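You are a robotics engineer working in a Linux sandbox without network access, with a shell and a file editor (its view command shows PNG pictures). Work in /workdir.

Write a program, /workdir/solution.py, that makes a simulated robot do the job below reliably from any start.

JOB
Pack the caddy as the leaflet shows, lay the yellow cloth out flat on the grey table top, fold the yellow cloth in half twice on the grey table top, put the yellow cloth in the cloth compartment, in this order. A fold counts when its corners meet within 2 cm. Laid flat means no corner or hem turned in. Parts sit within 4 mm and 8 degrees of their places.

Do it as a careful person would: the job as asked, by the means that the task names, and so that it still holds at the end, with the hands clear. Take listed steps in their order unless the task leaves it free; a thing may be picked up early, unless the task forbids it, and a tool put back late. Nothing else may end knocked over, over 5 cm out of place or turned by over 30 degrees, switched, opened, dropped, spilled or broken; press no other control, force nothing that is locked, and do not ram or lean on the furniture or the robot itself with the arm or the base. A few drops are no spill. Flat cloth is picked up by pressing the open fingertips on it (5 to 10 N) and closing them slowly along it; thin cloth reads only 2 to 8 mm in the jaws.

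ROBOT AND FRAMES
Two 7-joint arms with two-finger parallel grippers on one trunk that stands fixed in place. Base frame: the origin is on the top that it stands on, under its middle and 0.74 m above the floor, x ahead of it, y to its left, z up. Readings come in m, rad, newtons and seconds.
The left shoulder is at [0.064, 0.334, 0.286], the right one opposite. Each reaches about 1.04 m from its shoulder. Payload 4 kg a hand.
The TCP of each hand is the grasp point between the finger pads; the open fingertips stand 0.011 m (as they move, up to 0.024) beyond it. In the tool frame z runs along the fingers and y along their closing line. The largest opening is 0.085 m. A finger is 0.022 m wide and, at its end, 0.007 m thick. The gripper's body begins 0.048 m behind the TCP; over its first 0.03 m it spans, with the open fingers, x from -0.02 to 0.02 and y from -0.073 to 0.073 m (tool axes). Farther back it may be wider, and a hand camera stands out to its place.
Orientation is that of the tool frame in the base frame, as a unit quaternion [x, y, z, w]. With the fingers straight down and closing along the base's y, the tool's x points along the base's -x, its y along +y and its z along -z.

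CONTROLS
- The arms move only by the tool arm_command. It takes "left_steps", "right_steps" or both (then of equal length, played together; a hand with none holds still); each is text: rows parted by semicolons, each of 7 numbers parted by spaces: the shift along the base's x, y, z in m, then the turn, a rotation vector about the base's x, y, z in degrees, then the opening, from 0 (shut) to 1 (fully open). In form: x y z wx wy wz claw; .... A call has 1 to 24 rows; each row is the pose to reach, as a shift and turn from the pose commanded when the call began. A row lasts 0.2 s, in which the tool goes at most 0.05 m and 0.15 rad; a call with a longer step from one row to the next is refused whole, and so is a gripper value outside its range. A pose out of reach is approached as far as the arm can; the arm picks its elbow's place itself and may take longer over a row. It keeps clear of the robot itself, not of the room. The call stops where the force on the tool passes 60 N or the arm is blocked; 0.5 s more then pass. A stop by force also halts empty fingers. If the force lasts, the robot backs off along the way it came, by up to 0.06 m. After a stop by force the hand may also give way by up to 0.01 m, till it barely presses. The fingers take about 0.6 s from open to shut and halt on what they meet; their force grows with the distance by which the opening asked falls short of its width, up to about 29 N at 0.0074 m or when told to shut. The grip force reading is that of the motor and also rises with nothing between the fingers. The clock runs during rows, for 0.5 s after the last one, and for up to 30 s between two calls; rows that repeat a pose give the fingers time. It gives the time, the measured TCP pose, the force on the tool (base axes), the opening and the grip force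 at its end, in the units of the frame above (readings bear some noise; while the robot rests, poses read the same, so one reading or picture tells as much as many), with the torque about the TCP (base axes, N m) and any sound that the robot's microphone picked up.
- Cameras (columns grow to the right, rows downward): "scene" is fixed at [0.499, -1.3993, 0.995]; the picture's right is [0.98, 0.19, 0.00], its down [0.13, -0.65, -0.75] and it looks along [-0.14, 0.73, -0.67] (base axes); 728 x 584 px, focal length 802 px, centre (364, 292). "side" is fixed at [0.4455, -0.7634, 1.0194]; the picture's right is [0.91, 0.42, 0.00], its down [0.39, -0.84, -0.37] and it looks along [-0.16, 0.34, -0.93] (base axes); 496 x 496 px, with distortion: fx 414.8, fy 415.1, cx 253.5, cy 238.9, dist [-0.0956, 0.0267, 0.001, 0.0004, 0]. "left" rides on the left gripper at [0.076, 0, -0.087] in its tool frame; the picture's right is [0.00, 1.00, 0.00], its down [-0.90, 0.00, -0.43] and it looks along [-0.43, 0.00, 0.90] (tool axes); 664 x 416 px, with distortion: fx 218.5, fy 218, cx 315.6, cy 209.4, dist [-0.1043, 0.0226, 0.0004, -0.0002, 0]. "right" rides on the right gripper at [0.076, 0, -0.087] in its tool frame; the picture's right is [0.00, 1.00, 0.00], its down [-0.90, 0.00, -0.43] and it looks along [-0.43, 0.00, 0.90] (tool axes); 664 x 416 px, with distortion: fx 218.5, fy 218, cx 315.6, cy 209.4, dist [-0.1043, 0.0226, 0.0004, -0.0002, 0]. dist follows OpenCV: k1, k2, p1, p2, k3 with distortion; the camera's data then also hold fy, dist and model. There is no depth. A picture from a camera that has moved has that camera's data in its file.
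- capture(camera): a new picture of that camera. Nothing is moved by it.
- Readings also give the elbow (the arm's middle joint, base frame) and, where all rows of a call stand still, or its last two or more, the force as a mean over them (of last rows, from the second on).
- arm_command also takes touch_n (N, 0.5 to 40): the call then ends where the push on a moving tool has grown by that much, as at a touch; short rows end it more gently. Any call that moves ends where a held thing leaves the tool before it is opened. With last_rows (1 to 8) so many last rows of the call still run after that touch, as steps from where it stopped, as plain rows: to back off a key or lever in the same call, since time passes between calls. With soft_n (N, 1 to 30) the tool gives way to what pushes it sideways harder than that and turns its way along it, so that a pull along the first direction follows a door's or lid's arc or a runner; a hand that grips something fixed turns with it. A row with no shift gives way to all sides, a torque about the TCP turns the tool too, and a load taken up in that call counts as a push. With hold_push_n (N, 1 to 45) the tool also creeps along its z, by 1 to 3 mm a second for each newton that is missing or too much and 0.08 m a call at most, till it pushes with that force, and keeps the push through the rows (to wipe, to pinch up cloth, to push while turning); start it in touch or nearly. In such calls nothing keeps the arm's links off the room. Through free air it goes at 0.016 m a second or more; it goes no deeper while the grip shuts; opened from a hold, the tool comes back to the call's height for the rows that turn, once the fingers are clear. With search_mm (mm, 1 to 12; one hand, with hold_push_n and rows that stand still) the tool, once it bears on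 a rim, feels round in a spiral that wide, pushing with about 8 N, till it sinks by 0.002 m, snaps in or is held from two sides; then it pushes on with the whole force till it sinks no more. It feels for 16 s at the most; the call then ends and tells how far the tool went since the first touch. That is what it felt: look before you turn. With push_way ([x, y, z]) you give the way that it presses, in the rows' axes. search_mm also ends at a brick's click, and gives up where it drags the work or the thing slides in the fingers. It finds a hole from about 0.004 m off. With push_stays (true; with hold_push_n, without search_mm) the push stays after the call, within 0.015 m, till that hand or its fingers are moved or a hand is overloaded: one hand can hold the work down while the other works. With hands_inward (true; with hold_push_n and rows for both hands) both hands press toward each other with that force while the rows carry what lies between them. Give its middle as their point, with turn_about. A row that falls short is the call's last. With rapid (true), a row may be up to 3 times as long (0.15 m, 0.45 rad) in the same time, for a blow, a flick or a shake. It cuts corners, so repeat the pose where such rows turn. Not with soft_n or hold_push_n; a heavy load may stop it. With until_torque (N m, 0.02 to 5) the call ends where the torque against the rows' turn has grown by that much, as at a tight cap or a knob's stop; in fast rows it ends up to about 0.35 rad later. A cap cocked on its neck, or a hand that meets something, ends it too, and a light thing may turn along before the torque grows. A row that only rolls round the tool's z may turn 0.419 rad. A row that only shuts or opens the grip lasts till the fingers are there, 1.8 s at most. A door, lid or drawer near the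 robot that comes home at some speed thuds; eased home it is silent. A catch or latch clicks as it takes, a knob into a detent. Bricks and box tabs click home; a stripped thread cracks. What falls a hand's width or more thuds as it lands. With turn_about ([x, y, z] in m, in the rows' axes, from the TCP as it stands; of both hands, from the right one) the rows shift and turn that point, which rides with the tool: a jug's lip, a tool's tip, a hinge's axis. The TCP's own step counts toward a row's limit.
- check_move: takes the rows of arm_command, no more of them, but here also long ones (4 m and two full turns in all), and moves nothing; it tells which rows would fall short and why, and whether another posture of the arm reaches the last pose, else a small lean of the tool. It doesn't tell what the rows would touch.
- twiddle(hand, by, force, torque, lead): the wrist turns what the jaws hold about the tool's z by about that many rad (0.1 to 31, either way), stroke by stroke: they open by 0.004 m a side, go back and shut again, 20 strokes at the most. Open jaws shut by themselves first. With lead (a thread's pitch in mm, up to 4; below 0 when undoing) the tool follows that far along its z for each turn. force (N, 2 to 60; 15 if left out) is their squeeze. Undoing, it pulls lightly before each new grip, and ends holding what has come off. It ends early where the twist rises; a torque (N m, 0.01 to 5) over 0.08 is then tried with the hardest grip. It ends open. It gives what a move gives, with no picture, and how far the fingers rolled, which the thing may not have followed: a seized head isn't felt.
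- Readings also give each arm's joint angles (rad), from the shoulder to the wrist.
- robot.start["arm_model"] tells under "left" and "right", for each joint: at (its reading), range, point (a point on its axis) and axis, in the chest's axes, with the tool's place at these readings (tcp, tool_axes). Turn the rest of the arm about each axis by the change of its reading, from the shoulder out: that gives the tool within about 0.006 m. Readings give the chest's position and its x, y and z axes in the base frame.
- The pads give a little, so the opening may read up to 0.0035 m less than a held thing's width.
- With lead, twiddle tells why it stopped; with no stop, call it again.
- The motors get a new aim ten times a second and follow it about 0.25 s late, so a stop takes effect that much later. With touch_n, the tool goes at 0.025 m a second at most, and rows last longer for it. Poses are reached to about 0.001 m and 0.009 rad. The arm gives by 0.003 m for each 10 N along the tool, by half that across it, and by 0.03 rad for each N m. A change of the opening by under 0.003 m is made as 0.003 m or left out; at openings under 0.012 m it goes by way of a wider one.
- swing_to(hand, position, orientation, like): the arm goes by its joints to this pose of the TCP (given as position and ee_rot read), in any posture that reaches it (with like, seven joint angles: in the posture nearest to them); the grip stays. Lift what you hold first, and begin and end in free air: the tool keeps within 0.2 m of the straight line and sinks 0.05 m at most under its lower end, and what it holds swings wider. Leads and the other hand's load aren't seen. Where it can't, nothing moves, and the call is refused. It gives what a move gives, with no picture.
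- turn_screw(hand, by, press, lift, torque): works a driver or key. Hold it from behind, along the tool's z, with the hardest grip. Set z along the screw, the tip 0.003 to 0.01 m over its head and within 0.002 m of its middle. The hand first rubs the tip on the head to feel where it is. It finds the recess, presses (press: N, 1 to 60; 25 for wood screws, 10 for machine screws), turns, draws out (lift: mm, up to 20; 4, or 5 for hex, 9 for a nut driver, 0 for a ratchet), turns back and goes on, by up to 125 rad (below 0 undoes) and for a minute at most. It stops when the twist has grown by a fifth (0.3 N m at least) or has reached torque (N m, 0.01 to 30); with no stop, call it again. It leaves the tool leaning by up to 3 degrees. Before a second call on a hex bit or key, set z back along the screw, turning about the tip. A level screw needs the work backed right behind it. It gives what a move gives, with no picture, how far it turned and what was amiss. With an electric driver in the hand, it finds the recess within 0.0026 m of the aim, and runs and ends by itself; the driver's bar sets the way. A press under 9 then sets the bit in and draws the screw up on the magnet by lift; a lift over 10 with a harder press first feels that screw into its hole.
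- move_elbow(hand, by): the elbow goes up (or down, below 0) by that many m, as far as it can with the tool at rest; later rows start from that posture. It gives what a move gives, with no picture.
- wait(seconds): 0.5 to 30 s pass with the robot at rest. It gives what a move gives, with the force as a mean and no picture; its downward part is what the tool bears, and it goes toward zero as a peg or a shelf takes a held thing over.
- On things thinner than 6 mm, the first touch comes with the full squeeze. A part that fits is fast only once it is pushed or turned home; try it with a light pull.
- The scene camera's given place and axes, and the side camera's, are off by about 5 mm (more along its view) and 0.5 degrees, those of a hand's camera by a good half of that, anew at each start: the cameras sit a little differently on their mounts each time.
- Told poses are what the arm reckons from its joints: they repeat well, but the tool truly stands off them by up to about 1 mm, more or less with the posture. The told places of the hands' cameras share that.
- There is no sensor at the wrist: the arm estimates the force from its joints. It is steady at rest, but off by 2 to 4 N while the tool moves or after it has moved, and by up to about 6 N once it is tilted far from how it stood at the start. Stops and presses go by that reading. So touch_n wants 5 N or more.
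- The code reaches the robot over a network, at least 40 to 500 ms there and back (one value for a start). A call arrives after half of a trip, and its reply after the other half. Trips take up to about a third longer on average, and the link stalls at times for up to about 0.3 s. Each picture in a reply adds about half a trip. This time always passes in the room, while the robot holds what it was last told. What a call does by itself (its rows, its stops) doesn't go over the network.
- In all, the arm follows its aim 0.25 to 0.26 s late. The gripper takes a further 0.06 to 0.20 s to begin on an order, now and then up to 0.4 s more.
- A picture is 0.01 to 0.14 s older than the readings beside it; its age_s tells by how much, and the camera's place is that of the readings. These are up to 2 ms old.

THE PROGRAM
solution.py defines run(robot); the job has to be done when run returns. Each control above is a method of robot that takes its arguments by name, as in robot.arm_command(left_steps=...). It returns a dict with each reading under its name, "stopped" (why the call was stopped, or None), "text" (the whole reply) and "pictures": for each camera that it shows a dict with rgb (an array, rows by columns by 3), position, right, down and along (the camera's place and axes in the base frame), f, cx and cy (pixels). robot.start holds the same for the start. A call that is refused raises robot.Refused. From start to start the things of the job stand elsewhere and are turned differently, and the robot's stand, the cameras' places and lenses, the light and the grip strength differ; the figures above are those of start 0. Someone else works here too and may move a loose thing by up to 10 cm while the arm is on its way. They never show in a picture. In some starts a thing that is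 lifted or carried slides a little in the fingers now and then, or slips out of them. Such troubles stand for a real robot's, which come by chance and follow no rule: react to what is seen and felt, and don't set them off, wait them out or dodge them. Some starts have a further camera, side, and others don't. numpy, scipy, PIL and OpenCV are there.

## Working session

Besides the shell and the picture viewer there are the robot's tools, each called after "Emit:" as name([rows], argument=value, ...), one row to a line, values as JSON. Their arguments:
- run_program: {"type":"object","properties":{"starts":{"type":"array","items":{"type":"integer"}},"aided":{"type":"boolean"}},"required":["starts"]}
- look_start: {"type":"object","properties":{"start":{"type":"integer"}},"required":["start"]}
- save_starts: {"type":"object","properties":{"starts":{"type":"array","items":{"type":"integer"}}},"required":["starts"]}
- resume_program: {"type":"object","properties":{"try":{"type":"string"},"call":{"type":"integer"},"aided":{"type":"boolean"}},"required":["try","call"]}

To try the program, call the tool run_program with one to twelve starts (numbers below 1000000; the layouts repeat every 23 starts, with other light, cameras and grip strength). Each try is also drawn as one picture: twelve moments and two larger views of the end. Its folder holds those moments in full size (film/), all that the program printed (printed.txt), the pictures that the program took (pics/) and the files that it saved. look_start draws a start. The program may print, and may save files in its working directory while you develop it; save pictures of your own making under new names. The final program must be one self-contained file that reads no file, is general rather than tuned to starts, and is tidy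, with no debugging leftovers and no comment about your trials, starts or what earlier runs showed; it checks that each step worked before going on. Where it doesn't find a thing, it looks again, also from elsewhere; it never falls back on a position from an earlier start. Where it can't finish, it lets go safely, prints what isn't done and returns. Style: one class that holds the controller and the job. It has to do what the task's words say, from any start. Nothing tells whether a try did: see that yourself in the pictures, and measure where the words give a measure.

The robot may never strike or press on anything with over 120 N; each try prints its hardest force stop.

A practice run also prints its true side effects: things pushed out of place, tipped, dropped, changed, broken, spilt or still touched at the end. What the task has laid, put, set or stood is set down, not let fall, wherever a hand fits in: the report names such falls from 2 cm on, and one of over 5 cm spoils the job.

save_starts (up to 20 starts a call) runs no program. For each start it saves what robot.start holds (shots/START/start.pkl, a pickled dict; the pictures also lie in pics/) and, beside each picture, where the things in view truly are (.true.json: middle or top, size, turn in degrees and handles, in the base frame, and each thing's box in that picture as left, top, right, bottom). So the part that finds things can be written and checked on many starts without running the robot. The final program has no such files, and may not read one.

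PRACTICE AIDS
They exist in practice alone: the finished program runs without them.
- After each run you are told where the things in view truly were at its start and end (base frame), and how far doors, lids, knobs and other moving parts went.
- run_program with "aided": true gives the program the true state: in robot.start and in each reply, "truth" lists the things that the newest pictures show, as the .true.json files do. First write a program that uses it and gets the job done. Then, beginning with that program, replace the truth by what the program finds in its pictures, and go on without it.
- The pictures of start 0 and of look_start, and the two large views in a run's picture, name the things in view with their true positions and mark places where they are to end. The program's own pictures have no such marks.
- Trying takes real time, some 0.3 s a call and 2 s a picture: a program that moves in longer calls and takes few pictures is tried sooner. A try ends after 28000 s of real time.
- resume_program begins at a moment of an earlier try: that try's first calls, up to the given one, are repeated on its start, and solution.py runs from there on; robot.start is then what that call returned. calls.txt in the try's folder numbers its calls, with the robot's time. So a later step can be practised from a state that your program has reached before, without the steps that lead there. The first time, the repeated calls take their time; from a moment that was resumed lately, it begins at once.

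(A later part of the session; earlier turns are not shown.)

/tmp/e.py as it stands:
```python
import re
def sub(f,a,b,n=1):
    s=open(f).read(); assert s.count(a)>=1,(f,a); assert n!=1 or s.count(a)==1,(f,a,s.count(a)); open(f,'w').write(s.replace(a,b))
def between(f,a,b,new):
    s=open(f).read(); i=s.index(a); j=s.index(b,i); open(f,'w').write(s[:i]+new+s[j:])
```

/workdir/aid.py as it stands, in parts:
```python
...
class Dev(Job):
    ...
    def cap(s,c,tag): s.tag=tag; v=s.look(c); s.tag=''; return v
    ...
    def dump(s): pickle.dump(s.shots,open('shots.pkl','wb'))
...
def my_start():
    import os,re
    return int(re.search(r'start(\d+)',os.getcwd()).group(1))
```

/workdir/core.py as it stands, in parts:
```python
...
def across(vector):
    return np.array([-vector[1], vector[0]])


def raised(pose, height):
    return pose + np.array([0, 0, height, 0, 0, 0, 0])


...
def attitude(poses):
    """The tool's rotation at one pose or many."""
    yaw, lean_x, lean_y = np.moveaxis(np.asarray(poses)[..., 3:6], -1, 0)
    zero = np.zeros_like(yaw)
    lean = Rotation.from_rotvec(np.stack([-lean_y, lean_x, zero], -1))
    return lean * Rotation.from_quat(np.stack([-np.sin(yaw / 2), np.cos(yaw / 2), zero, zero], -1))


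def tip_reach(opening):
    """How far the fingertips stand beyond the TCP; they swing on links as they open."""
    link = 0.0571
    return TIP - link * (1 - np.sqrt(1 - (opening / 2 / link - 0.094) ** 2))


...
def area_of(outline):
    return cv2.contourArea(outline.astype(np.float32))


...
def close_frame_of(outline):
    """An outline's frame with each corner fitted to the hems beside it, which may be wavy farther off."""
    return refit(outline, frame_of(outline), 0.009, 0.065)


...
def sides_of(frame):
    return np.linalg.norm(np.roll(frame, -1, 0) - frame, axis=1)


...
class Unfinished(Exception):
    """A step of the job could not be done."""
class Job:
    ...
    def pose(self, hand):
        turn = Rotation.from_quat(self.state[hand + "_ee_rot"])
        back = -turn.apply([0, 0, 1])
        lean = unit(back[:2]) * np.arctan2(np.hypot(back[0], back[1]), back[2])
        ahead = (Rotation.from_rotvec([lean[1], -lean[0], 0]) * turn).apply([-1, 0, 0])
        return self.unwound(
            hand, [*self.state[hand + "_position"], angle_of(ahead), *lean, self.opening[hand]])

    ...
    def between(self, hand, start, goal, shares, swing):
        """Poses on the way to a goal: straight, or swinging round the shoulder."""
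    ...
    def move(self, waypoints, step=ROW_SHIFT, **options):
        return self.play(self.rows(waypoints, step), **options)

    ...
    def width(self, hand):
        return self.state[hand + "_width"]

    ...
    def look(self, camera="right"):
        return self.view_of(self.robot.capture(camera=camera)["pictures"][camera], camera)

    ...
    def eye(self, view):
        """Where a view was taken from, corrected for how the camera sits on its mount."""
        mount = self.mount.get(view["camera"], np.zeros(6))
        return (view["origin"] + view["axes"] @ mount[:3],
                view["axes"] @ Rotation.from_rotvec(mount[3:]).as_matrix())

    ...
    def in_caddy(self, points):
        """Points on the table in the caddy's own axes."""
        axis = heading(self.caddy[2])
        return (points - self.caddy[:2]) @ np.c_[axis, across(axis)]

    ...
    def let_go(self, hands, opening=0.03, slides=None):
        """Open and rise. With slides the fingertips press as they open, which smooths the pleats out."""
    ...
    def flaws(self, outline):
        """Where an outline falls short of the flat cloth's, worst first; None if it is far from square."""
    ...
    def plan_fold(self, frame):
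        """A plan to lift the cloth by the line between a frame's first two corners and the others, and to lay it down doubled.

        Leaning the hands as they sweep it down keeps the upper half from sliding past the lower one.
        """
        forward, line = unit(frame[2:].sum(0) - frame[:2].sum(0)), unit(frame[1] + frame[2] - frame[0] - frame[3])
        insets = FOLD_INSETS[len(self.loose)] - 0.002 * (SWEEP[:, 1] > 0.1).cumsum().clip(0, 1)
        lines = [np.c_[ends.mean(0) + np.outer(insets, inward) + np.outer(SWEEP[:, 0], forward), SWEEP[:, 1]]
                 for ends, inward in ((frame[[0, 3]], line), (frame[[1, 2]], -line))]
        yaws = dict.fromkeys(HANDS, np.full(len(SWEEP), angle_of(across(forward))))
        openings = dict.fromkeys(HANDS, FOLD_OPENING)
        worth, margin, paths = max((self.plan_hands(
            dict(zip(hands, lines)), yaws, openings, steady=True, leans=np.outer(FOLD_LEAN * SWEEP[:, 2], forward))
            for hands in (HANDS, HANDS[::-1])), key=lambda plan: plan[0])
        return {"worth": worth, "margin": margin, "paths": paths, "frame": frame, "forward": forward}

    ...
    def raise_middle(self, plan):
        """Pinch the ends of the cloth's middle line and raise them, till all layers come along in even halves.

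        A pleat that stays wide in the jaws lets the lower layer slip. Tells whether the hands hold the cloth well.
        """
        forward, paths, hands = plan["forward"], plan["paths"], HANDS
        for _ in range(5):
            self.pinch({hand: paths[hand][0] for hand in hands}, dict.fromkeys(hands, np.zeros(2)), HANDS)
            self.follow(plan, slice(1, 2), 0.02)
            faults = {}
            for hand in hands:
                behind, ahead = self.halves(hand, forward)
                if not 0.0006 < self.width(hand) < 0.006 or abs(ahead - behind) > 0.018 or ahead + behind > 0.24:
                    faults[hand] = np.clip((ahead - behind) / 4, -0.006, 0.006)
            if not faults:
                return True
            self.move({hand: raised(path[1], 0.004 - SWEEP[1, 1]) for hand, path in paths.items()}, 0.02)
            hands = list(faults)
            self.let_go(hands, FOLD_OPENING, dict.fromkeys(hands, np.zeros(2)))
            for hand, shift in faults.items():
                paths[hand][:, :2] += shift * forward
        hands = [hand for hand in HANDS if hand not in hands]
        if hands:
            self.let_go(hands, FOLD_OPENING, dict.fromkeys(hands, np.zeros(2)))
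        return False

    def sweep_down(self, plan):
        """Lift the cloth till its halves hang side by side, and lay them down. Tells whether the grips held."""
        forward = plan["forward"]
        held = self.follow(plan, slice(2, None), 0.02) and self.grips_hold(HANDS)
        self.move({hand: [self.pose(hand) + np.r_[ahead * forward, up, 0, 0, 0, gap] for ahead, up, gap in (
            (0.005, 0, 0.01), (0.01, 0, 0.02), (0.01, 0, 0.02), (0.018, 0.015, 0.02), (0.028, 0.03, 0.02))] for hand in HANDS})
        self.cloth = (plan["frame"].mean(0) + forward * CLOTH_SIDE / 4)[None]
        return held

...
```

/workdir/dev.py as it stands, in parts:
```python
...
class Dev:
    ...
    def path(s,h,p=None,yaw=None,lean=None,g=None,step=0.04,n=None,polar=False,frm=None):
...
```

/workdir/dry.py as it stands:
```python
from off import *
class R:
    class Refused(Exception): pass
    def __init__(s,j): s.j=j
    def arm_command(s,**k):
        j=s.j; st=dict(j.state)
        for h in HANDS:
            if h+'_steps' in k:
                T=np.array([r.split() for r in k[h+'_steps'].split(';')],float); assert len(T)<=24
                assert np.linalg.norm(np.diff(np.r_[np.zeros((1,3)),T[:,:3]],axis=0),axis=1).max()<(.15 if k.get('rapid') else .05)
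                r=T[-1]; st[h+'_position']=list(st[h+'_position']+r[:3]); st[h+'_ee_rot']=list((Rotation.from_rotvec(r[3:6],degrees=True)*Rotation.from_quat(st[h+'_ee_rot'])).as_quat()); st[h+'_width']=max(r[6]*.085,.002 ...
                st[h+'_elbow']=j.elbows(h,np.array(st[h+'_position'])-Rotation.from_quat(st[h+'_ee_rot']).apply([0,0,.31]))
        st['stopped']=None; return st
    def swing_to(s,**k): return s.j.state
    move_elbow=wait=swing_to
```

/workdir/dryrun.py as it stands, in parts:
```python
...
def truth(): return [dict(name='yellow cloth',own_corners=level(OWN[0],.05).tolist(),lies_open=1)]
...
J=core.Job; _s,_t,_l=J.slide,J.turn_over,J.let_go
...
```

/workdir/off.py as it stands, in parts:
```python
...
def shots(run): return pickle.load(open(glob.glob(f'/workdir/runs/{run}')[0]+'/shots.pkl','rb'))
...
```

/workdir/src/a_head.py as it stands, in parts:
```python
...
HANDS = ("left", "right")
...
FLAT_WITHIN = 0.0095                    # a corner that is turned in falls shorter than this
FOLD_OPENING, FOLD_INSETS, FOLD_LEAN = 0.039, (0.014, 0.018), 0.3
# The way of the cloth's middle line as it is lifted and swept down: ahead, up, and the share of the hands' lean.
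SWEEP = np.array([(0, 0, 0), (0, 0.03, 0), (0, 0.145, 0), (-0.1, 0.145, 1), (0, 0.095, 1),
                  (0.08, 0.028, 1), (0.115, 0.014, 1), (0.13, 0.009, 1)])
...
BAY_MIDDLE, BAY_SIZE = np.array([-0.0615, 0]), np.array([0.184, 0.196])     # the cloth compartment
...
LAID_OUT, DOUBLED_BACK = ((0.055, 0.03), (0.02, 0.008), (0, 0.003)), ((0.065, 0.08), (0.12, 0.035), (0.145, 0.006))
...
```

```bash
cd /workdir; cat lab4.py full.py dryrun.py hook5.py; cat /tmp/h2.py; cat dry_all.sh
```

```text
"""cloth cycles with truth; no packing"""
from full import *
class L(D):
    TWICE=False; CAP=1000; USE_TRUTH=False; AID=True
    def pull_taut(s,o,p):
        r=Dev.pull_taut(s,o,p)
        if r: print(f"{'X' if np.linalg.norm(p[-1].spot[1]-p[-1].spot[0])>.285 else 'P'}",end='')
        return r
    wiping=False
    def spread(s,*a):
        if s.wiping: s.rise(HANDS,HOVER); s.close('free'); print(' |',s.offsets(),end='')
        D.spread(s,*a)
    def turn_over(s,plan):
        s.wiping=True; r=D.turn_over(s,plan); s.wiping=False; return r
    def pairs(s):
        C=s.C()[:,:2]; D_=np.linalg.norm(C[:,None]-C,axis=2)+np.eye(4); return D_.min(1).max()*1000
    def has_size(s,o,within=0.):
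        r=Dev.has_size(s,o,within); fr=close_frame_of(o); print(f' | S{s.n-1}',mm([sides_of(fr)]),f'{area_of(o)/area_of(fr):.2f}','ok' if r else 'BAD',end='')
        if within: print(f' max {s.worst():.0f}',end='')
        return r or s.AID and len(s.loose)>0 and not within and (s.pairs() if len(s.loose)==1 else s.worst())<20
    def pack(s):
        if s.PACK: D.pack(s)
    PACK=False; LOOP=True
    def put_cloth_away(s):
        D.put_cloth_away(s)
        while s.LOOP: print(); D.put_cloth_away(s)
def start(robot,**k):
    d=L(robot); vars(d).update(k)
    try: d.run()
    except Exception: traceback.print_exc()
    print(f" end {d.state['time']:.0f}s"); d.dump()
"""the whole job with a compact trace"""
from aid import *
import core
def mm(x): return ' '.join(','.join(str(int(round(v*1000))) for v in np.atleast_1d(r)) for r in x)
class D(Dev):
    n=0; CAP=1150; TWICE=True
    def C(s): return np.array(s.truth['yellow cloth']['own_corners'])
    def scene(s,tag): s.tag=tag; s.robot.capture(camera='scene'); s.tag=''
    def see_cloth(s,*a,**k):
        if s.state['time']>s.CAP: raise Unfinished('time cap')
        s.tag=f'S{s.n}'; o,v=Dev.see_cloth(s,*a,**k); s.shots[-1]['outline']=o; s.tag=''; s.shot=s.shots[-1]; s.n+=1
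        if s.flat:
            f=s.flaws(o); print(f" {area_of(o)/.285**2*100:.0f}"+(f"g{f[0].depth*1000:.0f}" if f else ''),end='')
        return o,v
    flat=False
    def pack(s):
        Dev.pack(s); print(f"packed {s.state['time']:.0f}s",[n[:5] for n in s.fallen],end='')
    def flatten(s):
        s.flat=True; o=Dev.flatten(s); s.flat=False; C=s.C()
        print(f"\nflat[{s.robot.n}] S{s.n-1} sides",mm(sides_of(C[:,:2])),'z',mm(C[:,2]),end=''); return o
    def spread(s,*a):
        if s.flat: print('s',end='')
        Dev.spread(s,*a)
    def slide(s,fr,sh,*a): print('>' if s.flat else f' >{np.degrees(sh[2]):.0f}',end=''); Dev.slide(s,fr,sh,*a)
    def air(s,plan,smooth=True):
        s.shot['grips']=list(plan['grips'].values()); print('F' if not smooth else 'aA'[len(plan['grips'])-1],end=''); Dev.air(s,plan,smooth)
    def lay(s,plan,*a):
        r=Dev.lay(s,plan,*a)
        if not r: print('!',end='')
        return r
    def raise_hem(s,plan):
        s.plan=plan; C=s.C(); s.near=[i for i in range(4) if (C[i,:2]-plan['frame'].mean(0))@plan['forward']<0]; s.C0=C
        print(f"\nf{len(s.loose)+1}[{s.robot.n}]{s.state['time']:.0f}s m{plan['margin']*1000:.0f} p",*[f"{np.hypot(*p[0][4:6]):.1f}" for p in plan['paths'].values()],end='')
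        r=Dev.raise_hem(s,plan); print('' if r else ' MISS',end=''); return r
    def left_lying(s,hands,spots):
        s.tag='low'; x=Dev.left_lying(s,hands,spots); s.tag=''; s.shots[-1]['spots']=spots; C=s.C()
        print(f" w{mm([[s.width(h)*10 for h in HANDS]])} lying {x:.2f} z",mm([C[s.near,2]]),end='')
        return x if not s.USE_TRUTH else float(C[s.near,2].min()<.03)
    USE_TRUTH=True
    def offsets(s):
        C=s.C(); f=s.plan['forward']; far=[i for i in range(4) if i not in s.near]
        if len(s.loose)==1:
            R=[]
            for i in s.near:
                j=min(far,key=lambda j:np.linalg.norm(C[i]-C[j])); e=(C[i]-C[j])[:2]; out=across(f)*np.sign((C[j]-C.mean(0))[:2]@across(f))
                R.append((e@f,e@out,C[i,2]))
            return mm(R)
        E=C[:,:2]-C[far,:2].mean(0); return mm(np.c_[E@f,E@s.loose[0],C[:,2]][far+s.near])+f' max {s.worst():.0f}'
    def worst(s): C=s.C(); return np.linalg.norm(C[:,None,:2]-C[:,:2],axis=2).max()*1000
    def close(s,tag):
        for h in HANDS: s.cap(h,tag)
    def turn_over(s,plan):
        r=Dev.turn_over(s,plan); s.close(f'w{len(s.loose)}a'); print(' |',s.offsets(),'' if r else 'LOST',end='')
        if r and s.TWICE:
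            s.spread({h:p[-3] for h,p in plan['paths'].items()},plan['forward'],plan['paths']['left'][-1][6]); s.close(f'w{len(s.loose)}b'); print('|',s.offsets(),end='')
        return r
    def has_size(s,o):
        r=Dev.has_size(s,o); fr=frame_of(o); print(f' | S{s.n-1}',mm([sides_of(fr)]),f'{area_of(o)/area_of(fr):.2f}','ok' if r else 'BAD',end=''); return r
    def stow(s,o):
        print(f'\nstow[{s.robot.n}]',end=''); r=Dev.stow(s,o); C=s.C()
        print(' K',mm(np.c_[s.in_caddy(C[:,:2])-BAY_MIDDLE,C[:,2]]),f'max {s.worst():.0f}','DONE' if r else 'redo',end=''); return r
def start(robot,**k):
    d=D(robot); vars(d).update(k)
    try: d.run()
    except Exception: traceback.print_exc()
    print(f" end {d.state['time']:.0f}s"); d.dump()
"""dry run of solution.py: kinematic robot, synthetic cloth frame. usage: dryrun.py start [yaw x y]"""
import os,sys,copy
from ca import *
import dry,aid,solution
from aid import true_room
st=int(sys.argv[1]); A=list(map(float,sys.argv[2:]))+[0,.22,0][len(sys.argv)-2:]
S0=shots('041_start1')[6]
FR=[placed(np.r_[A[1],A[2],np.radians(A[0])],np.array([(1,1),(-1,1),(-1,-1),(1,-1)])*.1405)]; OWN=[FR[0].copy()]
def truth(): return [dict(name='yellow cloth',own_corners=level(OWN[0],.05).tolist(),lies_open=1)]
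class Rob(dry.R):
    start=Fake(st).start
    def capture(s,camera): return {'pictures':{camera:S0['pic']},'truth':truth()}
    def arm_command(s,**k):
        r=dry.R.arm_command(s,**k); r.pop('truth',None); return r
rob=Rob(None)
def survey(d): true_room(d,layout(st)); d.packed=list(PARTS); d.cloth=np.array([[.15,-.18]]); d.rise(HANDS,.36); d.go_home()
def see(d,*a,**k):
    d.rise(HANDS,HOVER); d.go_home(); v=d.look(); d.cloth=evenly(FR[0],.002); return d.cloth,v
J=core.Job; _s,_t,_l=J.slide,J.turn_over,J.let_go
def slide(d,fr,sh,*a):
    c=d.cloth; _s(d,fr,sh,*a)
    if c is d.cloth: return print(' NOSLIDE',end='')
    m=FR[0].mean(0); FR[0]=moved(FR[0],sh); OWN[0]=placed(np.r_[m,0]+sh,OWN[0]-m)
def turn_over(d,plan):
    r=_t(d,plan); f=plan['forward']; m=FR[0].mean(0)
    for X,k in((FR,1),(OWN,2)): X[0]=X[0]-k*np.outer(np.minimum((X[0]-m)@f,0),f)
    return r
def let_go(d,hands,opening=.03,slides=None):
    _l(d,hands,opening,slides)
    if list(hands)==['right']: FR[0]=placed(d.caddy,BAY_MIDDLE+.017+np.array([(1,1),(-1,1),(-1,-1),(1,-1)])*.071); OWN[0]=np.tile(FR[0][np.argmax(FR[0]@np.sum(d.loose,0))],(4,1))
J.slide,J.turn_over,J.let_go=slide,turn_over,let_go; J.left_lying=lambda d,h,s:[d.look(x) for x in h] and 0
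if os.environ.get('SHEAR'): FR[0][:2]+=(.014,0); FR[0][1]+=(0,-.01); OWN[0]=FR[0].copy()
_p=J.pull_taut
def pull_taut(d,o,p):
    r=_p(d,o,p)
    if len(p)>1 or p and not r: FR[0]=square_near(FR[0]); OWN[0]=FR[0].copy()
    return r
J.pull_taut=pull_taut
def air(d,*a,**k): raise core.Unfinished('AIR')
J.air=air
if os.environ.get('HOOK'): exec(open(os.environ['HOOK']).read())
_i=aid.Dev.__init__
def init(d,r): _i(d,r); rob.j=d
aid.Dev.__init__=init
J.survey=survey; J.see_cloth=see; J.pack=lambda *a,**k:True
os.makedirs(f'/tmp/dry_start{st}',exist_ok=True); os.chdir(f'/tmp/dry_start{st}'); solution.run(rob)
import lab5
_r=lab5.N.release
def rel(d,v,f):
    _r(d,v,f); m=FR[0].mean(0); sh=f*v.end[-1][0]
    for X,k in((FR,1),(OWN,2)): X[0]=X[0]-k*np.outer(np.maximum((X[0]-m)@f,0),f)+sh-f*0
lab5.N.release=rel
_see=core.Job.see_cloth
def t(d):
    true_room(d,layout(st)); d.packed=list(PARTS); d.cloth=np.array([[.45,.1]]); d.rise(HANDS,.36); d.go_home()
    o,v=_see(d); print(len(o),area_of(o))
    for k in (0,1,2,5): print([len(c) for c in d.choices(v,o,k)])
    _f=d.flatten
    def air(*a,**k):
        print('air'); d.k=getattr(d,'k',0)+1
        if d.k>2: raise core.Unfinished('x')
    d.air=air; d.see_cloth=lambda:(o,v); core.Job.flatten(d)
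survey=t
f(){ for k in $@; do echo $k $(HOOK=/tmp/h.py timeout 100 python3 dryrun.py $k $(((k*17+${Y:-0})%90)) .23 0.0 2>&1 | tr '\n' ' ' | sed -E 's/\| [-0-9, ]*(max 0 )?//g; s/w20(,20)? (lying 0.00 )?z [50,]*//g; s/sides.*z 50 50 50 50//; s/K -?[0-9].*max 0//; s/S[0-9]+ [0-9,]* 1.00//g; s/V . packed 0s ..//; s/\[[0-9]+\]//g; s/97g1//g; s/ ok//g; s/end 0s//; s/flat S.//'); done; }
f 0 2 4 6 8 10 12 14 16 18 20 22 > /tmp/d1.txt & f 1 3 5 7 9 11 13 15 17 19 21 > /tmp/d2.txt; wait; cut -c1-${W:-400} /tmp/d1.txt /tmp/d2.txt
```

```bash
cd /workdir; cat aid.py lab5.py; cat src/b_geom.py
```

```text
"""dev subclass: logging, truth"""
import sys, time, pickle, traceback
from core import *
import core
np.set_printoptions(precision=3,suppress=True,linewidth=200)
class Tap:
    def __init__(s,robot,job): s._r=robot; s._j=job; s.start=robot.start; s.Refused=robot.Refused; s.n=0
    def __getattr__(s,k):
        f=getattr(s._r,k)
        def g(**kw):
            t=time.time(); r=f(**kw); s.n+=1; j=s._j
            if 'truth' in r and k=='capture': j.truth.update({a['name']:a for a in r['truth']})
            if k=='capture':
                c=kw['camera']; j.shots.append(dict(cam=c,tag=j.tag,pic=r['pictures'][c],truth=r.get('truth'),n=s.n,mount=j.mount.get(c,np.zeros(6)).copy(),read={a:b for a,b in j.state.items() if a not in('pictures','truth','arm_model','text')},marks=[]))
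                cl={a['name']:a for a in r.get('truth') or []}.get('yellow cloth')
                j.log(f'[{s.n}] cap {len(j.shots)-1} {c} {j.tag}',cl and (cl['own_corners'],cl['lies_open']) or '')
            elif 'left_position' in r:
                for h in HANDS:
                    if h+'_steps' in kw or kw.get('hand')==h:
                        j.log(f"[{s.n}] {k[:5] if k!='arm_command' else ''} t={r['time']:.0f} rt={time.time()-t:.0f} {h[0]} n={kw.get(h+'_steps','').count(';')+1} p={r[h+'_position']} F={r[h+'_wrist_force']} w={r[h+'_width']} g={r[h+'_grip_force']} q={np.round(r[h+'_joint angles'],1).tolist()} ev={(r[h+'_elbow'][0]+r[h+'_elbow'][1])*.707:.2f} {str(r['stopped'] or '')[:100]}")
            return r
        return g
class Dev(Job):
    def __init__(s,robot):
        s.LOG=open('log.txt','w'); s.shots=[]; s.tag=''; s.truth={a['name']:a for a in robot.start.get('truth') or []}
        st=dict(robot.start)
        if 'arm_model' not in st:
            S=pickle.load(open('/workdir/shots/1/start.pkl','rb')); st['arm_model']=S['arm_model']; st['chest position']=S['chest position']
        t=Tap(robot,s); t.start=st
        Job.__init__(s,t)
        for h in HANDS:
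            if st[h+'_grip_force']>8: s.opening[h]=0.0
    def log(s,*a): print(*a,file=s.LOG,flush=True)
    def note(s,*a): s.log('##',*a)
    def cap(s,c,tag): s.tag=tag; v=s.look(c); s.tag=''; return v
    def own(s): return np.array(s.truth['yellow cloth']['own_corners'])[:,:2]
    def dump(s): pickle.dump(s.shots,open('shots.pkl','wb'))
def main(robot,job,cls=Dev):
    d=cls(robot)
    try: job(d)
    except Exception: traceback.print_exc()
    d.dump()
def true_room(d,T):
    l=T['leaflet']; ex=heading(np.radians(l['yaw'])); c=np.array(l['centre'][:2])-ex*.21-across(ex)*.0965
    d.leaflet=np.r_[c,np.radians(l['yaw'])]
    cd=T['optics caddy']; d.caddy=np.array([*cd['centre'][:2],np.radians(cd['yaw'])])
def layout(k):
    import json
    T={}
    for c in('scene','left','right','side'):
        for t in json.load(open(f'/workdir/shots/{k%23}/pics/000_{c}.true.json'))['things']: T[t['name']]=t
    return T
def my_start():
    import os,re
    return int(re.search(r'start(\d+)',os.getcwd()).group(1))
"""folding by the middle line"""
from lab3 import *
class N(M):
    def plan_fold(s,frame,v):
        forward,line=unit(frame[2:].sum(0)-frame[:2].sum(0)),unit(frame[1]-frame[0]); lines=[]
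        L=CLOTH_SIDE/2-v.opening/2
        keys=[(0,0),(0,.03),(0,L+v.clear),*[(x,L+z) for x,z in v.sweep],*v.end]
        for a,b,inward in((frame[0],frame[3],line),(frame[1],frame[2],-line)):
            start=(a+b)/2+v.inset*inward+v.bias*forward
            lines.append(np.array([[*(start+x*forward-(k>1)*v.wide*inward),z] for k,(x,z) in enumerate(keys)]))
        n=len(keys); leans=np.outer(np.r_[np.zeros(n-2),v.tilt/2,v.tilt],forward)
        yaws=dict.fromkeys(HANDS,np.full(n,angle_of(across(forward)))); op=dict.fromkeys(HANDS,[v.opening,*[0]*(n-1)])
        worth,margin,paths=max((s.plan_hands(dict(zip(h,lines)),yaws,op,steady=True,leans=leans) for h in(HANDS,HANDS[::-1])),key=lambda p:p[0])
        return dict(worth=worth,margin=margin,paths=paths,frame=frame,forward=forward)
    def offs(s):
        C=s.C(); f=s.plan['forward']; far=[i for i in range(4) if i not in s.near]
        return s.offsets() 
    def one(s,o,v):
        if len(s.loose)==0 and v.k is not None:
            plan=sorted((s.plan_fold(fr,v) for fr in s.hems_of(close_frame_of(o))),key=lambda p:-p['worth'])[v.k]
        else: plan=s.get_ready(o,s.hems_of,lambda fr:s.plan_fold(fr,v))
        if plan is None or plan['margin']<-.003: print('noplan',plan and plan['margin']); return None
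        s.plan=plan; C=s.C(); f=plan['forward']; P=plan['paths']; s.near=[i for i in range(4) if (C[i,:2]-plan['frame'].mean(0))@f<0]; s.C0=C; far=[i for i in range(4) if i not in s.near]
        print(f"\nf{len(s.loose)+1} m{plan['margin']*1000:.0f} p",*[f"{np.hypot(*p[0][4:6]):.1f}" for p in P.values()],end='')
        s.pinch({h:p[0] for h,p in P.items()},dict.fromkeys(HANDS,np.zeros(2)),v.force)
        s.follow(plan,slice(1,2),.02); print(' w',mm([[s.width(h)*10 for h in HANDS]]),end='')
        if s.PICS: s.peek('low')
        s.follow(plan,slice(2,3),.02); C=s.peek('hang'); mid=(tip_of(s.pose('left'))+tip_of(s.pose('right')))/2
        print(' hang',mm(np.c_[(C-mid)[:,:2]@f,(C-mid)[:,:2]@across(f),C[:,2]][s.near+far]),end='')
        s.follow(plan,slice(3,None),v.step); s.loose.append(-f); s.peek('held'); print(' | held',s.offsets(),end='')
        s.release(v,f); s.rise(HANDS,HOVER); s.peek('free'); print(' | free',s.offsets(),end='')
        s.cloth=(plan['frame'].mean(0)+f*(v.end[-1][0]-.06))[None]
        o,_=s.see_cloth(); s.has_size(o); return o
def Q(**k): return V(**{**dict(opening=.04,inset=.014,bias=0,clear=.02,sweep=[(-.1,.02),(.0,-.03)],end=[(.08,.025),(.115,.01),(.13,.007)],wide=.002,force=8,gap=.02,out=.03,keep=1,fwd=.01),**k})
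def go(robot,base,vs,**k):
    d=N(robot); vars(d).update(k)
    try:
        d.setup(base,my_start()); o,_=d.see_cloth()
        for v in vs:
            if o is not None: o=d.one(o,v) if not callable(v) else v(d,o)
    except Exception: traceback.print_exc()
    print(f" end {d.state['time']:.0f}s"); d.dump()
def probe(specs):
    def f(s,o):
        fr=close_frame_of(o); way=s.loose[0]; fr=np.roll(fr,-np.argmax((fr+np.roll(fr,-1,0))@way),0); line=unit(fr[1]-fr[0]); mid=fr[:2].mean(0)
        top=s.near; bot=[i for i in range(4) if i not in top]
        def L(): C=s.peek('pr'); return np.array([np.linalg.norm(np.diff(C[k,:2],axis=0)) for k in(top,bot)])
        for x,op,force,inset,pitch in specs:
            p=mid+x*line-inset*way; a=L()
            pl=max((s.plan_hands({h:level([p,p],0)+[[0,0,0],[0,0,.04]]},{h:np.full(2,angle_of(across(line)))},{h:[op,0]},steady=True,leans=pitch*way) for h in HANDS),key=lambda p:p[0])
            (h,path),=pl[2].items()
            s.pinch({h:path[0]},{h:np.zeros(2)},force); b=L(); w=s.width(h); s.move({h:raised(s.pose(h),.035)},.02); c=L()
            print(f'\n x{x*1000:.0f} o{op*1000:.0f} F{force} i{inset*1000:.0f} p{path[0][4:6]@way:.1f} w{w*1e4:.0f},{s.width(h)*1e4:.0f}',mm([b-a,c-a]),end='')
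            s.move({h:raised(s.pose(h),-.035)},.02); s.let_go([h],op,{h:np.zeros(2)}); print(' back',mm([L()-a]),end='')
        s.see_cloth(); return None
    return f


def unit(vector):
    return np.asarray(vector, float) / max(np.linalg.norm(vector), 1e-9)


def heading(angle):
    return np.array([np.cos(angle), np.sin(angle)])


def angle_of(vector):
    return np.arctan2(vector[1], vector[0])


def across(vector):
    return np.array([-vector[1], vector[0]])


def raised(pose, height):
    return pose + np.array([0, 0, height, 0, 0, 0, 0])


def from_above(poses):
    """Poses with one more at each end, at which the hand hovers over them."""
    poses = np.concatenate([poses[:1], poses, poses[-1:]])
    poses[[0, -1], ..., 2] = np.maximum(poses[[0, -1], ..., 2], HOVER)
    return poses


def leaned(pose, lean):
    """A pose leaned a little more, about its fingertips."""
    return pose + np.r_[TIP * lean, 0, 0, lean, 0]


def attitude(poses):
    """The tool's rotation at one pose or many."""
    yaw, lean_x, lean_y = np.moveaxis(np.asarray(poses)[..., 3:6], -1, 0)
    zero = np.zeros_like(yaw)
    lean = Rotation.from_rotvec(np.stack([-lean_y, lean_x, zero], -1))
    return lean * Rotation.from_quat(np.stack([-np.sin(yaw / 2), np.cos(yaw / 2), zero, zero], -1))


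def tip_reach(opening):
    """How far the fingertips stand beyond the TCP; they swing on links as they open."""
    link = 0.0571
    return TIP - link * (1 - np.sqrt(1 - (opening / 2 / link - 0.094) ** 2))


def tip_pose(point, yaw, lean=(0, 0), opening=0.0):
    """The pose that puts the lowest edge of the fingertips at a point's height, over it."""
    pose = np.array([*point, yaw, *lean, opening], float)
    turn = attitude(pose).as_matrix()
    pose[:3] -= turn[:, 2] * tip_reach(opening)
    pose[2] += abs(turn[2, 0]) * FINGER_WIDTH / 2 + abs(turn[2, 1]) * opening / 2
    return pose


def tip_of(pose):
    return pose[:3] + attitude(pose).apply([0, 0, tip_reach(pose[6])])


def wrist_of(poses):
    return poses[..., :3] - attitude(poses).apply([0, 0, HAND_LENGTH])


def level(points, height):
    """Points on the table, set at a height."""
    points = np.asarray(points, float)
    return np.concatenate([points, np.full((*points.shape[:-1], 1), height)], -1)


def circle(count):
    return heading(np.linspace(0, 2 * np.pi, count, endpoint=False)).T


def placed(frame, points):
    """Points given in a frame (x, y, yaw), on the table."""
    axis = heading(frame[2])
    return frame[:2] + np.asarray(points) @ np.array([axis, across(axis)])


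def moved(points, shift):
    """Points shifted by x and y and turned about their middle."""
    return placed(np.r_[points.mean(0), 0] + shift, points - points.mean(0))


def from_box(beyond):
    """The signed distance from a box, given how far a point is beyond each pair of its sides."""
    return np.linalg.norm(np.maximum(beyond, 0), axis=-1) + np.minimum(beyond.max(-1), 0)


def evenly(loop, spacing):
    """Evenly spaced points round a closed line, anticlockwise."""
    loop = np.r_[loop, loop[:1]][::1 if cv2.contourArea(loop.astype(np.float32), True) > 0 else -1]
    way = np.r_[0, np.cumsum(np.linalg.norm(np.diff(loop, axis=0), axis=1))]
    return np.stack([np.interp(np.arange(0, way[-1], spacing), way, values) for values in loop.T], 1)


def area_of(outline):
    return cv2.contourArea(outline.astype(np.float32))


def middle_of(outline):
    moments = cv2.moments(1000 * outline.astype(np.float32))
    return np.array([moments["m10"], moments["m01"]]) / moments["m00"] / 1000


def corners_of(outline):
    """The corners that point out of an outline with points 2 mm apart."""
    def angle(ahead, behind):
        return (angle_of(behind) - angle_of(ahead)) % (2 * np.pi)

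    angles = angle((np.roll(outline, -12, 0) - outline).T, (np.roll(outline, 12, 0) - outline).T)
    corners = []
    for index in np.flatnonzero((angles == ndimage.minimum_filter1d(angles, 21, mode="wrap")) & (angles < 2.4)):
        edges, lengths = [], []
        for way in (1, -1):
            leg = outline[(index + way * np.arange(3, 220)) % len(outline)]
            edges.append(unit(leg[22] - leg[0]))
            count = 5
            while count < len(leg) and np.abs(
                    (leg[:count] - leg[0]) @ across(unit(leg[count] - leg[0]))).max() < 0.008:
                count += 2
            lengths.append(np.linalg.norm(leg[count - 2] - outline[index]))
        corners.append(Corner(outline[index], np.array(edges), np.array(lengths), angle(*edges)))
    return corners


def refit(outline, frame, band, reach):
    """Move a frame's corners to where an outline's sides meet, as they run within a band and a reach of each corner."""
    corners = []
    for index, corner in enumerate(frame):
        normals, offsets = [], []
        for other in frame[[index - 1, index - 3]]:
            way = unit(other - corner)
            along, aside = (outline - corner) @ way, (outline - corner) @ across(way)
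            near = (np.abs(aside) < band) & (along > 0.014) & (along < reach) & ((other - outline) @ way > 0.014)
            slope, offset = np.polyfit(along[near], aside[near], 1) if near.sum() > 15 else (0, 0)
            normals.append(across(way) - slope * way)
            offsets.append(offset)
        corners.append(corner + np.linalg.lstsq(normals, offsets, rcond=None)[0])
    return np.array(corners)


def frame_of(outline):
    """The four points, anticlockwise, in which the straight parts of a nearly rectangular outline's sides meet."""
    frame = cv2.boxPoints(cv2.minAreaRect(1000 * outline.astype(np.float32))) / 1000.0
    frame = frame[::1 if cv2.contourArea(frame, True) > 0 else -1].astype(float)
    for band in (0.02, 0.008, 0.005):
        frame = refit(outline, frame, band, np.inf)
    return frame


def close_frame_of(outline):
    """An outline's frame with each corner fitted to the hems beside it, which may be wavy farther off."""
    return refit(outline, frame_of(outline), 0.009, 0.065)


def square_near(frame):
    """The corners of a square of the cloth's size that lie nearest to a frame's."""
    middle, quarters = frame.mean(0), np.arange(4) * np.pi / 2
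    yaw = angle_of(heading(angle_of((frame - middle).T) - quarters).sum(1))
    return middle + heading(yaw + quarters).T * SEEN_SIDE / np.sqrt(2)


def sides_of(frame):
    return np.linalg.norm(np.roll(frame, -1, 0) - frame, axis=1)


def nearest(outline, point):
    return outline[np.linalg.norm(outline - point, axis=1).argmin()]


def climb(score, start, steps, halvings):
    """Pattern search for the parameters with the highest score, and that score."""
    best, value = np.array(start, float), score(np.array(start, float))
    moves = np.concatenate([np.diag(steps), -np.diag(steps)])
    for _ in range(halvings):
        for _ in range(12):
            before = value
            for move in moves:
                trial = score(best + move)
                if trial > value:
                    best, value = best + move, trial
            if value == before:
                break
        moves /= 2
    return best, value
```

```bash
cd /workdir; cp -r src src_bak_077; cat > /tmp/ed.py <<'EOF'
exec(open('/tmp/e.py').read())
sub('src/a_head.py','FOLD_OPENING, FOLD_INSETS, FOLD_LEAN = 0.039, (0.014, 0.018), 0.3','FOLD_OPENINGS = (0.039, 0.071, 0.055, 0.033, 0.063, 0.045)      # for a pinch on the middle line and its repeats\nFOLD_INSETS, FOLD_LEAN = (0.014, 0.018), 0.3')
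sub('src/i_fold.py','dict.fromkeys(HANDS, FOLD_OPENING)\n        worth','dict.fromkeys(HANDS, max(FOLD_OPENINGS))\n        worth')
between('src/i_fold.py','        forward, paths, hands = plan["forward"], plan["paths"], HANDS','    def sweep_down','''        forward, paths, hands = plan["forward"], plan["paths"], HANDS
        for opening in FOLD_OPENINGS:
            self.pinch({hand: opened(paths[hand][0], opening) for hand in hands}, dict.fromkeys(hands, np.zeros(2)), HANDS)
            self.follow(plan, slice(1, 2), 0.02)
            faults = {}
            for hand in hands:
                behind, ahead = self.halves(hand, forward)
                if not 0.0006 < self.width(hand) < 0.006 or abs(ahead - behind) > 0.018 or ahead + behind > 0.24:
                    faults[hand] = np.clip((ahead - behind) / 4, -0.006, 0.006)
            if not faults:
                return True
            self.move({hand: raised(path[1], 0.004 - SWEEP[1, 1]) for hand, path in paths.items()}, 0.02)
            hands = list(faults)
            self.let_go(hands, opening, dict.fromkeys(hands, np.zeros(2)))
            for hand, shift in faults.items():
                paths[hand][:, :2] += shift * forward
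        hands = [hand for hand in HANDS if hand not in hands]
        if hands:
            self.let_go(hands, FOLD_OPENINGS[0], dict.fromkeys(hands, np.zeros(2)))
        return False

''')
sub('src/b_geom.py','def tip_of(pose):','''def opened(pose, opening):
    """A pose with another opening and the fingertips as far down as before."""
    return np.r_[tip_of(pose) - attitude(pose).apply([0, 0, tip_reach(opening)]), pose[3:6], opening]


def tip_of(pose):''')
EOF
python3 /tmp/ed.py; python3 build.py
cat > lab6.py <<'EOF'
"""cloth cycles with truth, mid-line folds"""
from aid import *
import core
def mm(x): return ' '.join(','.join(str(int(round(v*1000))) for v in np.atleast_1d(r)) for r in x)
class L(Dev):
    n=0; CAP=900; flat=False; PACK=False; LOOP=True; AID=True; HURRY=520; OPS=None; LEANS=(.3,.3); t0=0
    def C(s): return np.array(s.truth['yellow cloth']['own_corners'])
    def worst(s): C=s.C(); return np.linalg.norm(C[:,None,:2]-C[:,:2],axis=2).max()*1000
    def pairs(s): C=s.C()[:,:2]; return (np.linalg.norm(C[:,None]-C,axis=2)+np.eye(4)).min(1).max()*1000
    def see_cloth(s,*a,**k):
        if s.state['time']>s.CAP+(0 if s.flat else 60): raise Unfinished('time cap')
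        s.tag=f'S{s.n}'; o,v=Dev.see_cloth(s,*a,**k); s.shots[-1]['outline']=o; s.tag=''; s.shot=s.shots[-1]; s.n+=1
        if s.flat:
            f=s.flaws(o); print(f" {area_of(o)/.285**2*100:.0f}"+(f"g{f[0].depth*1000:.0f}" if f else ''),end='')
            if f and s.HURRY<s.state['time'] and f[0].depth<.03 and not s.freeing: raise StopIteration(o)
        return o,v
    freeing=False
    def free_corner(s,o):
        print(f' [S{s.n-1}',end=''); s.freeing=True; r=Dev.free_corner(s,o); s.freeing=False; print(']',end=''); return r
    def pack(s):
        if s.PACK: Dev.pack(s); print(f"packed {s.state['time']:.0f}s",[n[:5] for n in s.fallen],end='')
    def flatten(s):
        s.flat=True
        try: o=Dev.flatten(s)
        except StopIteration as e: o=e.args[0]; print(' HURRY',end='')
        s.flat=False; C=s.C()
        print(f"\nflat[{s.robot.n}] S{s.n-1} sides",mm(sides_of(C[:,:2])),'z',mm(C[:,2]),end=''); return o
    def spread(s,*a):
        print('s',end=''); Dev.spread(s,*a)
    def pull_taut(s,o,p):
        r=Dev.pull_taut(s,o,p)
        if r: print(f"{'X' if np.linalg.norm(p[-1].spot[1]-p[-1].spot[0])>.285 else 'P'}",end='')
        return r
    def slide(s,fr,sh,*a): print('>' if s.flat else f' >{np.degrees(sh[2]):.0f}',end=''); Dev.slide(s,fr,sh,*a)
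    def air(s,plan):
        s.shot['grips']=list(plan['grips'].values()); print('Z' if plan['ending'] is DOUBLED_BACK else 'aA'[len(plan['grips'])-1],end=''); return Dev.air(s,plan)
    def lay(s,plan):
        r=Dev.lay(s,plan)
        if not r: print('!',end='')
        return r
    def fold(s,o):
        k=len(s.loose); core.FOLD_LEAN=s.LEANS[k]
        if s.OPS: core.FOLD_OPENINGS=s.OPS[k]
        return Dev.fold(s,o)
    folding=False
    def pinch(s,poses,*a):
        if s.folding: print(f"\n  o{max(p[6] for p in poses.values())*1000:.0f}",end='')
        return Dev.pinch(s,poses,*a)
    def raise_middle(s,plan):
        s.plan=plan; C=s.C(); f=plan['forward']; s.near=[i for i in range(4) if (C[i,:2]-plan['frame'].mean(0))@f<0]; s.C0=C
        s.open_side=s.loose and max(HANDS,key=lambda h:plan['paths'][h][0][:2]@s.loose[0])
        print(f"\nf{len(s.loose)+1}[{s.robot.n}]{s.state['time']:.0f}s m{plan['margin']*1000:.0f} L{core.FOLD_LEAN} p",*[f"{np.hypot(*p[0][4:6]):.1f}" for p in plan['paths'].values()],end='')
        s.folding=True; r=Dev.raise_middle(s,plan); s.folding=False; print('' if r else ' MISS',end=''); return r
    def halves(s,hand,f):
        s.tag='low'; x=Dev.halves(s,hand,f); s.tag=''; C=s.C(); tip=tip_of(s.pose(hand))[:2]
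        mine=[i for i in range(4) if abs((C[i,:2]-tip)@across(f))<.07]
        print(f" {hand[0]}{'*'*(hand==s.open_side)} w{s.width(hand)*1e4:.0f} h",mm([x]),' t',mm([sorted((C[mine,:2]-tip)@f)]),sep='',end='')
        return x
    def offsets(s):
        C=s.C(); f=s.plan['forward']; far=[i for i in range(4) if i not in s.near]
        if len(s.loose)==1:
            R=[]
            for i in far:
                j=min(s.near,key=lambda j:np.linalg.norm(C[i]-C[j])); e=(C[i]-C[j])[:2]; out=across(f)*np.sign((C[j]-C.mean(0))[:2]@across(f))
                R.append((e@f,e@out,C[i,2]-C[j,2]))
            return mm(R)
        E=C[:,:2]-C[:,:2].mean(0); R=np.c_[E@f,E@s.loose[0],C[:,2]]
        return mm(R[np.argsort(R[:,2])])+f' max {s.worst():.0f}'
    def follow(s,plan,part,step):
        if part==slice(2,None) and 'frame' in plan:
            Dev.follow(s,plan,slice(2,3),step); s.cap('scene' if 0 else 'right','hang'); C=s.C()
            print('\n  hang w',mm([[s.width(h)*10 for h in HANDS]]),' z',mm([C[:,2]]),sep='',end=''); part=slice(3,None)
        return Dev.follow(s,plan,part,step)
    def sweep_down(s,plan):
        r=Dev.sweep_down(s,plan); s.cap('right','free'); print(' |',s.offsets(),'' if r else 'LOST',end=''); return r
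    def has_size(s,o,within=0.):
        r=Dev.has_size(s,o,within); fr=close_frame_of(o); print(f' | S{s.n-1}',mm([sides_of(fr)]),f'{area_of(o)/area_of(fr):.2f}','ok' if r else 'BAD',end='')
        if within: print(f' max {s.worst():.0f}',end='')
        return r or s.AID and not within and (area_of(o)>.88*.285**2 if not s.loose else (s.pairs() if len(s.loose)==1 else s.worst())<24)
    def stow(s,o):
        print(f'\nstow[{s.robot.n}]',end=''); r=Dev.stow(s,o); C=s.C()
        print(' K',mm(np.c_[s.in_caddy(C[:,:2])-BAY_MIDDLE,C[:,2]]),f'max {s.worst():.0f}','DONE' if r else 'redo'); return r
    def put_cloth_away(s):
        Dev.put_cloth_away(s)
        while s.LOOP: Dev.put_cloth_away(s)
def start(robot,**k):
    d=L(robot); vars(d).update(k)
    try: d.run()
    except Exception: traceback.print_exc()
    print(f" end {d.state['time']:.0f}s"); d.dump()
EOF
cat > solution.py <<'EOF'
import lab6,aid,os
def run(robot):
    k=aid.my_start()
    A,B=(.039,.071,.055,.033,.063,.045),(.071,.039,.063,.033,.055,.045)
    lab6.start(robot,LOOP='dry' not in os.getcwd(),OPS=(A,(A,B)[k%2]),LEANS=((.3,.3),(0,.3),(.3,0))[k//2%3])
EOF
python3 - <<'EOF'
exec(open('/tmp/e.py').read())
sub('dryrun.py',"J.slide,J.turn_over,J.let_go\n","J.slide,J.sweep_down,J.let_go\n")
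sub('dryrun.py',"X[0]=X[0]-k*np.outer(np.minimum((X[0]-m)@f,0),f)","X[0]=X[0]-k*np.outer(np.maximum((X[0]-m)@f,0),f)+.13*f")
sub('dryrun.py',"J.slide,J.turn_over,J.let_go=slide,turn_over,let_go; J.left_lying=lambda d,h,s:[d.look(x) for x in h] and 0","""_h=J.halves; TR=[0]
def halves(d,h,f):
    _h(d,h,f); TR[0]+=1
    return (.1,.13) if os.environ.get('RETRY') and TR[0]%4==1 else (.1,.1)
J.slide,J.sweep_down,J.let_go,J.halves=slide,turn_over,let_go,halves""")
sub('dryrun.py',"if list(hands)==['right']:","if list(hands)==['right'] and not slides:")
EOF
time RETRY=1 python3 dryrun.py 47 -10 .25 .02
```

```text
 97g1
flat[6] S0 sides 281 281 281 281 z 50 50 50 50 >0
f1[16]0s m23 L0.3 p 0.0 0.1
  o39 l w20 h100,130 t-140,141 r w20 h100,100 t-141,140
  o71 l w20 h100,100 t-146,135
  hang w20,20 z50,50,50,50 | 0,0,0 0,0,0  | S2 281,140,281,140 1.00 ok >-54
f2[55]0s m6 L0 p 0.0 0.3
  o71 l* w20 h100,100 t-141,-141,140,140 r w20 h100,130 t
  o39 r w20 h100,100 t
  hang w20,20 z50,50,50,50 | 0,0,50 0,0,50 0,0,50 0,0,50 max 0  | S4 141,140,140,141 1.00 ok
stow[84] >-0 | S6 142,142,142,142 1.00 ok max 0 K -54,88,50 -54,88,50 -54,88,50 -54,88,50 max 0 DONE
 end 0s
real	0m16.964s
user	0m16.805s
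sys	0m0.149s
```

```bash
cd /workdir; cat /tmp/h.py; cat > dry_all.sh <<'EOF'
f(){ for k in $@; do echo $k $(timeout 100 python3 dryrun.py $k $(((k*17+${Y:-0})%90)) .23 0.0 2>&1 | tr '\n' ' ' | sed -E 's/\| [-0-9, ]*(max 0 )?//g; s/o[0-9]+ //g; s/[lr]\*? w20 h100,100 t[-0-9,]*//g; s/hang w20,20 z[50,]*//g; s/sides.*z 50 50 50 50//; s/K -?[0-9].*max 0//; s/S[0-9]+ [0-9,]* 1.00//g; s/\[[0-9]+\]//g; s/97g1//g; s/ ok//g; s/end 0s//; s/flat S.//'); done; }
f 0 2 4 6 8 10 12 14 16 18 20 22 > /tmp/d1.txt & f 1 3 5 7 9 11 13 15 17 19 21 > /tmp/d2.txt; wait; cut -c1-${W:-400} /tmp/d1.txt /tmp/d2.txt
EOF
cp solution.py sol_batch.py; sed -i 's/LEANS=.*/LEANS=(.3,.3))/' solution.py; time Y=30 bash dry_all.sh; cp sol_batch.py solution.py
```

```text
_c=J.come_down
def come_down(d,poses,f):
    r=_c(d,poses,f)
    if not r:
        g={h:raised(p,HOVER-p[2]) for h,p in poses.items()}
        print('\nCD fail',{h:np.round(p,2) for h,p in poses.items()},'slack',[d.slack(h,p) for h,p in g.items()],d.margin({h:p[None] for h,p in g.items()}),'now',[np.round(d.pose(h),2) for h in HANDS]); raise core.Unfinished('x')
    return r
J.come_down=come_down
_g=J.get_ready
def get_ready(d,o,f,p):
    r=_g(d,o,f,p)
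    if r is None:
        fr=f(frame_of(d.cloth))[0]; P=p(fr); print('\nNOPLAN',fr.mean(0),fr[0]-fr.mean(0),P['margin'],P['worth'],d.caddy,d.leaflet)
        for h,q in P['paths'].items(): print(h,np.round(d.slack(h,q),3),np.round(np.hypot(*q[:,4:6].T),2))
    return r
J.get_ready=get_ready
_sl=J.slide
def slide2(d,fr,sh,*a):
    c=d.cloth; _sl(d,fr,sh,*a)
    if c is d.cloth: print('\nfrom',fr.mean(0),sh,np.degrees(angle_of(fr[1]-fr[0])))
J.slide=slide2
0 >-39 f10s m16 L0.3 p 0.0 0.0 f20s m2 L0.3 p 0.2 0.1 stow max 0 DONE
2 >26 f10s m7 L0.3 p 0.0 0.0 >-90 f20s m6 L0.3 p 0.3 0.0 stow max 0 DONE
4 >-8 f10s m9 L0.3 p 0.1 0.0 >-94 f20s m6 L0.3 p 0.0 0.3 stow max 0 DONE
6 >65 f10s m6 L0.3 p 0.0 0.1 >64 f20s m6 L0.3 p 0.0 0.3 stow max 0 DONE
8 >9 f10s m26 L0.3 p 0.0 0.1 f20s m6 L0.3 p 0.0 0.3 stow >-76 max 0 DONE
10 >-20 f10s m3 L0.3 p 0.1 0.0 >-90 f20s m6 L0.3 p 0.0 0.3 stow max 0 DONE
12 >32 f10s m6 L0.3 p 0.1 0.0 >94 f20s m6 L0.3 p 0.0 0.3 stow max 0 DONE
14 >0 f10s m13 L0.3 p 0.1 0.1 >6 f20s m0 L0.3 p 0.2 0.1 stow max 0 DONE
16 >-41 f10s m16 L0.3 p 0.0 0.0 f20s m1 L0.3 p 0.1 0.2 stow max 0 DONE
18 >20 f10s m8 L0.3 p 0.0 0.0 >-81 f20s m6 L0.3 p 0.0 0.3 stow max 0 DONE
20 >-19 f10s m16 L0.3 p 0.0 0.0 f20s m2 L0.3 p 0.1 0.2 stow max 0 DONE
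22 >50 f10s m8 L0.3 p 0.2 0.0 >-94 f20s m2 L0.3 p 0.1 0.2 stow max 0 DONE
1 >34 f10s m16 L0.3 p 0.0 0.0 f20s m2 L0.3 p 0.1 0.2 stow max 0 DONE
3 >0 f10s m16 L0.3 p 0.0 0.0 >-64 f20s m6 L0.3 p 0.0 0.3 stow max 0 DONE
5 >-29 f10s m17 L0.3 p 0.1 0.0 >-73 f20s m6 L0.3 p 0.0 0.3 stow max 0 DONE
7 >22 f10s m16 L0.3 p 0.0 0.0 f20s m2 L0.3 p 0.1 0.2 stow max 0 DONE
9 >-12 f10s m16 L0.3 p 0.0 0.0 f20s m2 L0.3 p 0.2 0.1 stow max 0 DONE
11 >-41 >0 f10s m12 L0.3 p 0.1 0.0 >-73 f20s m6 L0.3 p 0.0 0.3 stow max 0 DONE
13 f10s m26 L0.3 p 0.1 0.1 f20s m6 L0.3 p 0.3 0.0 stow max 0 DONE
15 >-19 f10s m17 L0.3 p 0.1 0.0 f20s m0 L0.3 p 0.2 0.1 stow max 0 DONE
17 >37 f10s m10 L0.3 p 0.0 0.0 >-86 f20s m6 L0.3 p 0.0 0.3 stow max 0 DONE
19 >-2 f10s m16 L0.3 p 0.0 0.0 >-64 f20s m6 L0.3 p 0.0 0.3 stow max 0 DONE
21 >9 f10s m19 L0.3 p 0.0 0.0 >54 f20s m6 L0.3 p 0.0 0.3 stow max 0 DONE
real	1m59.906s
user	3m37.561s
sys	0m2.085s
```

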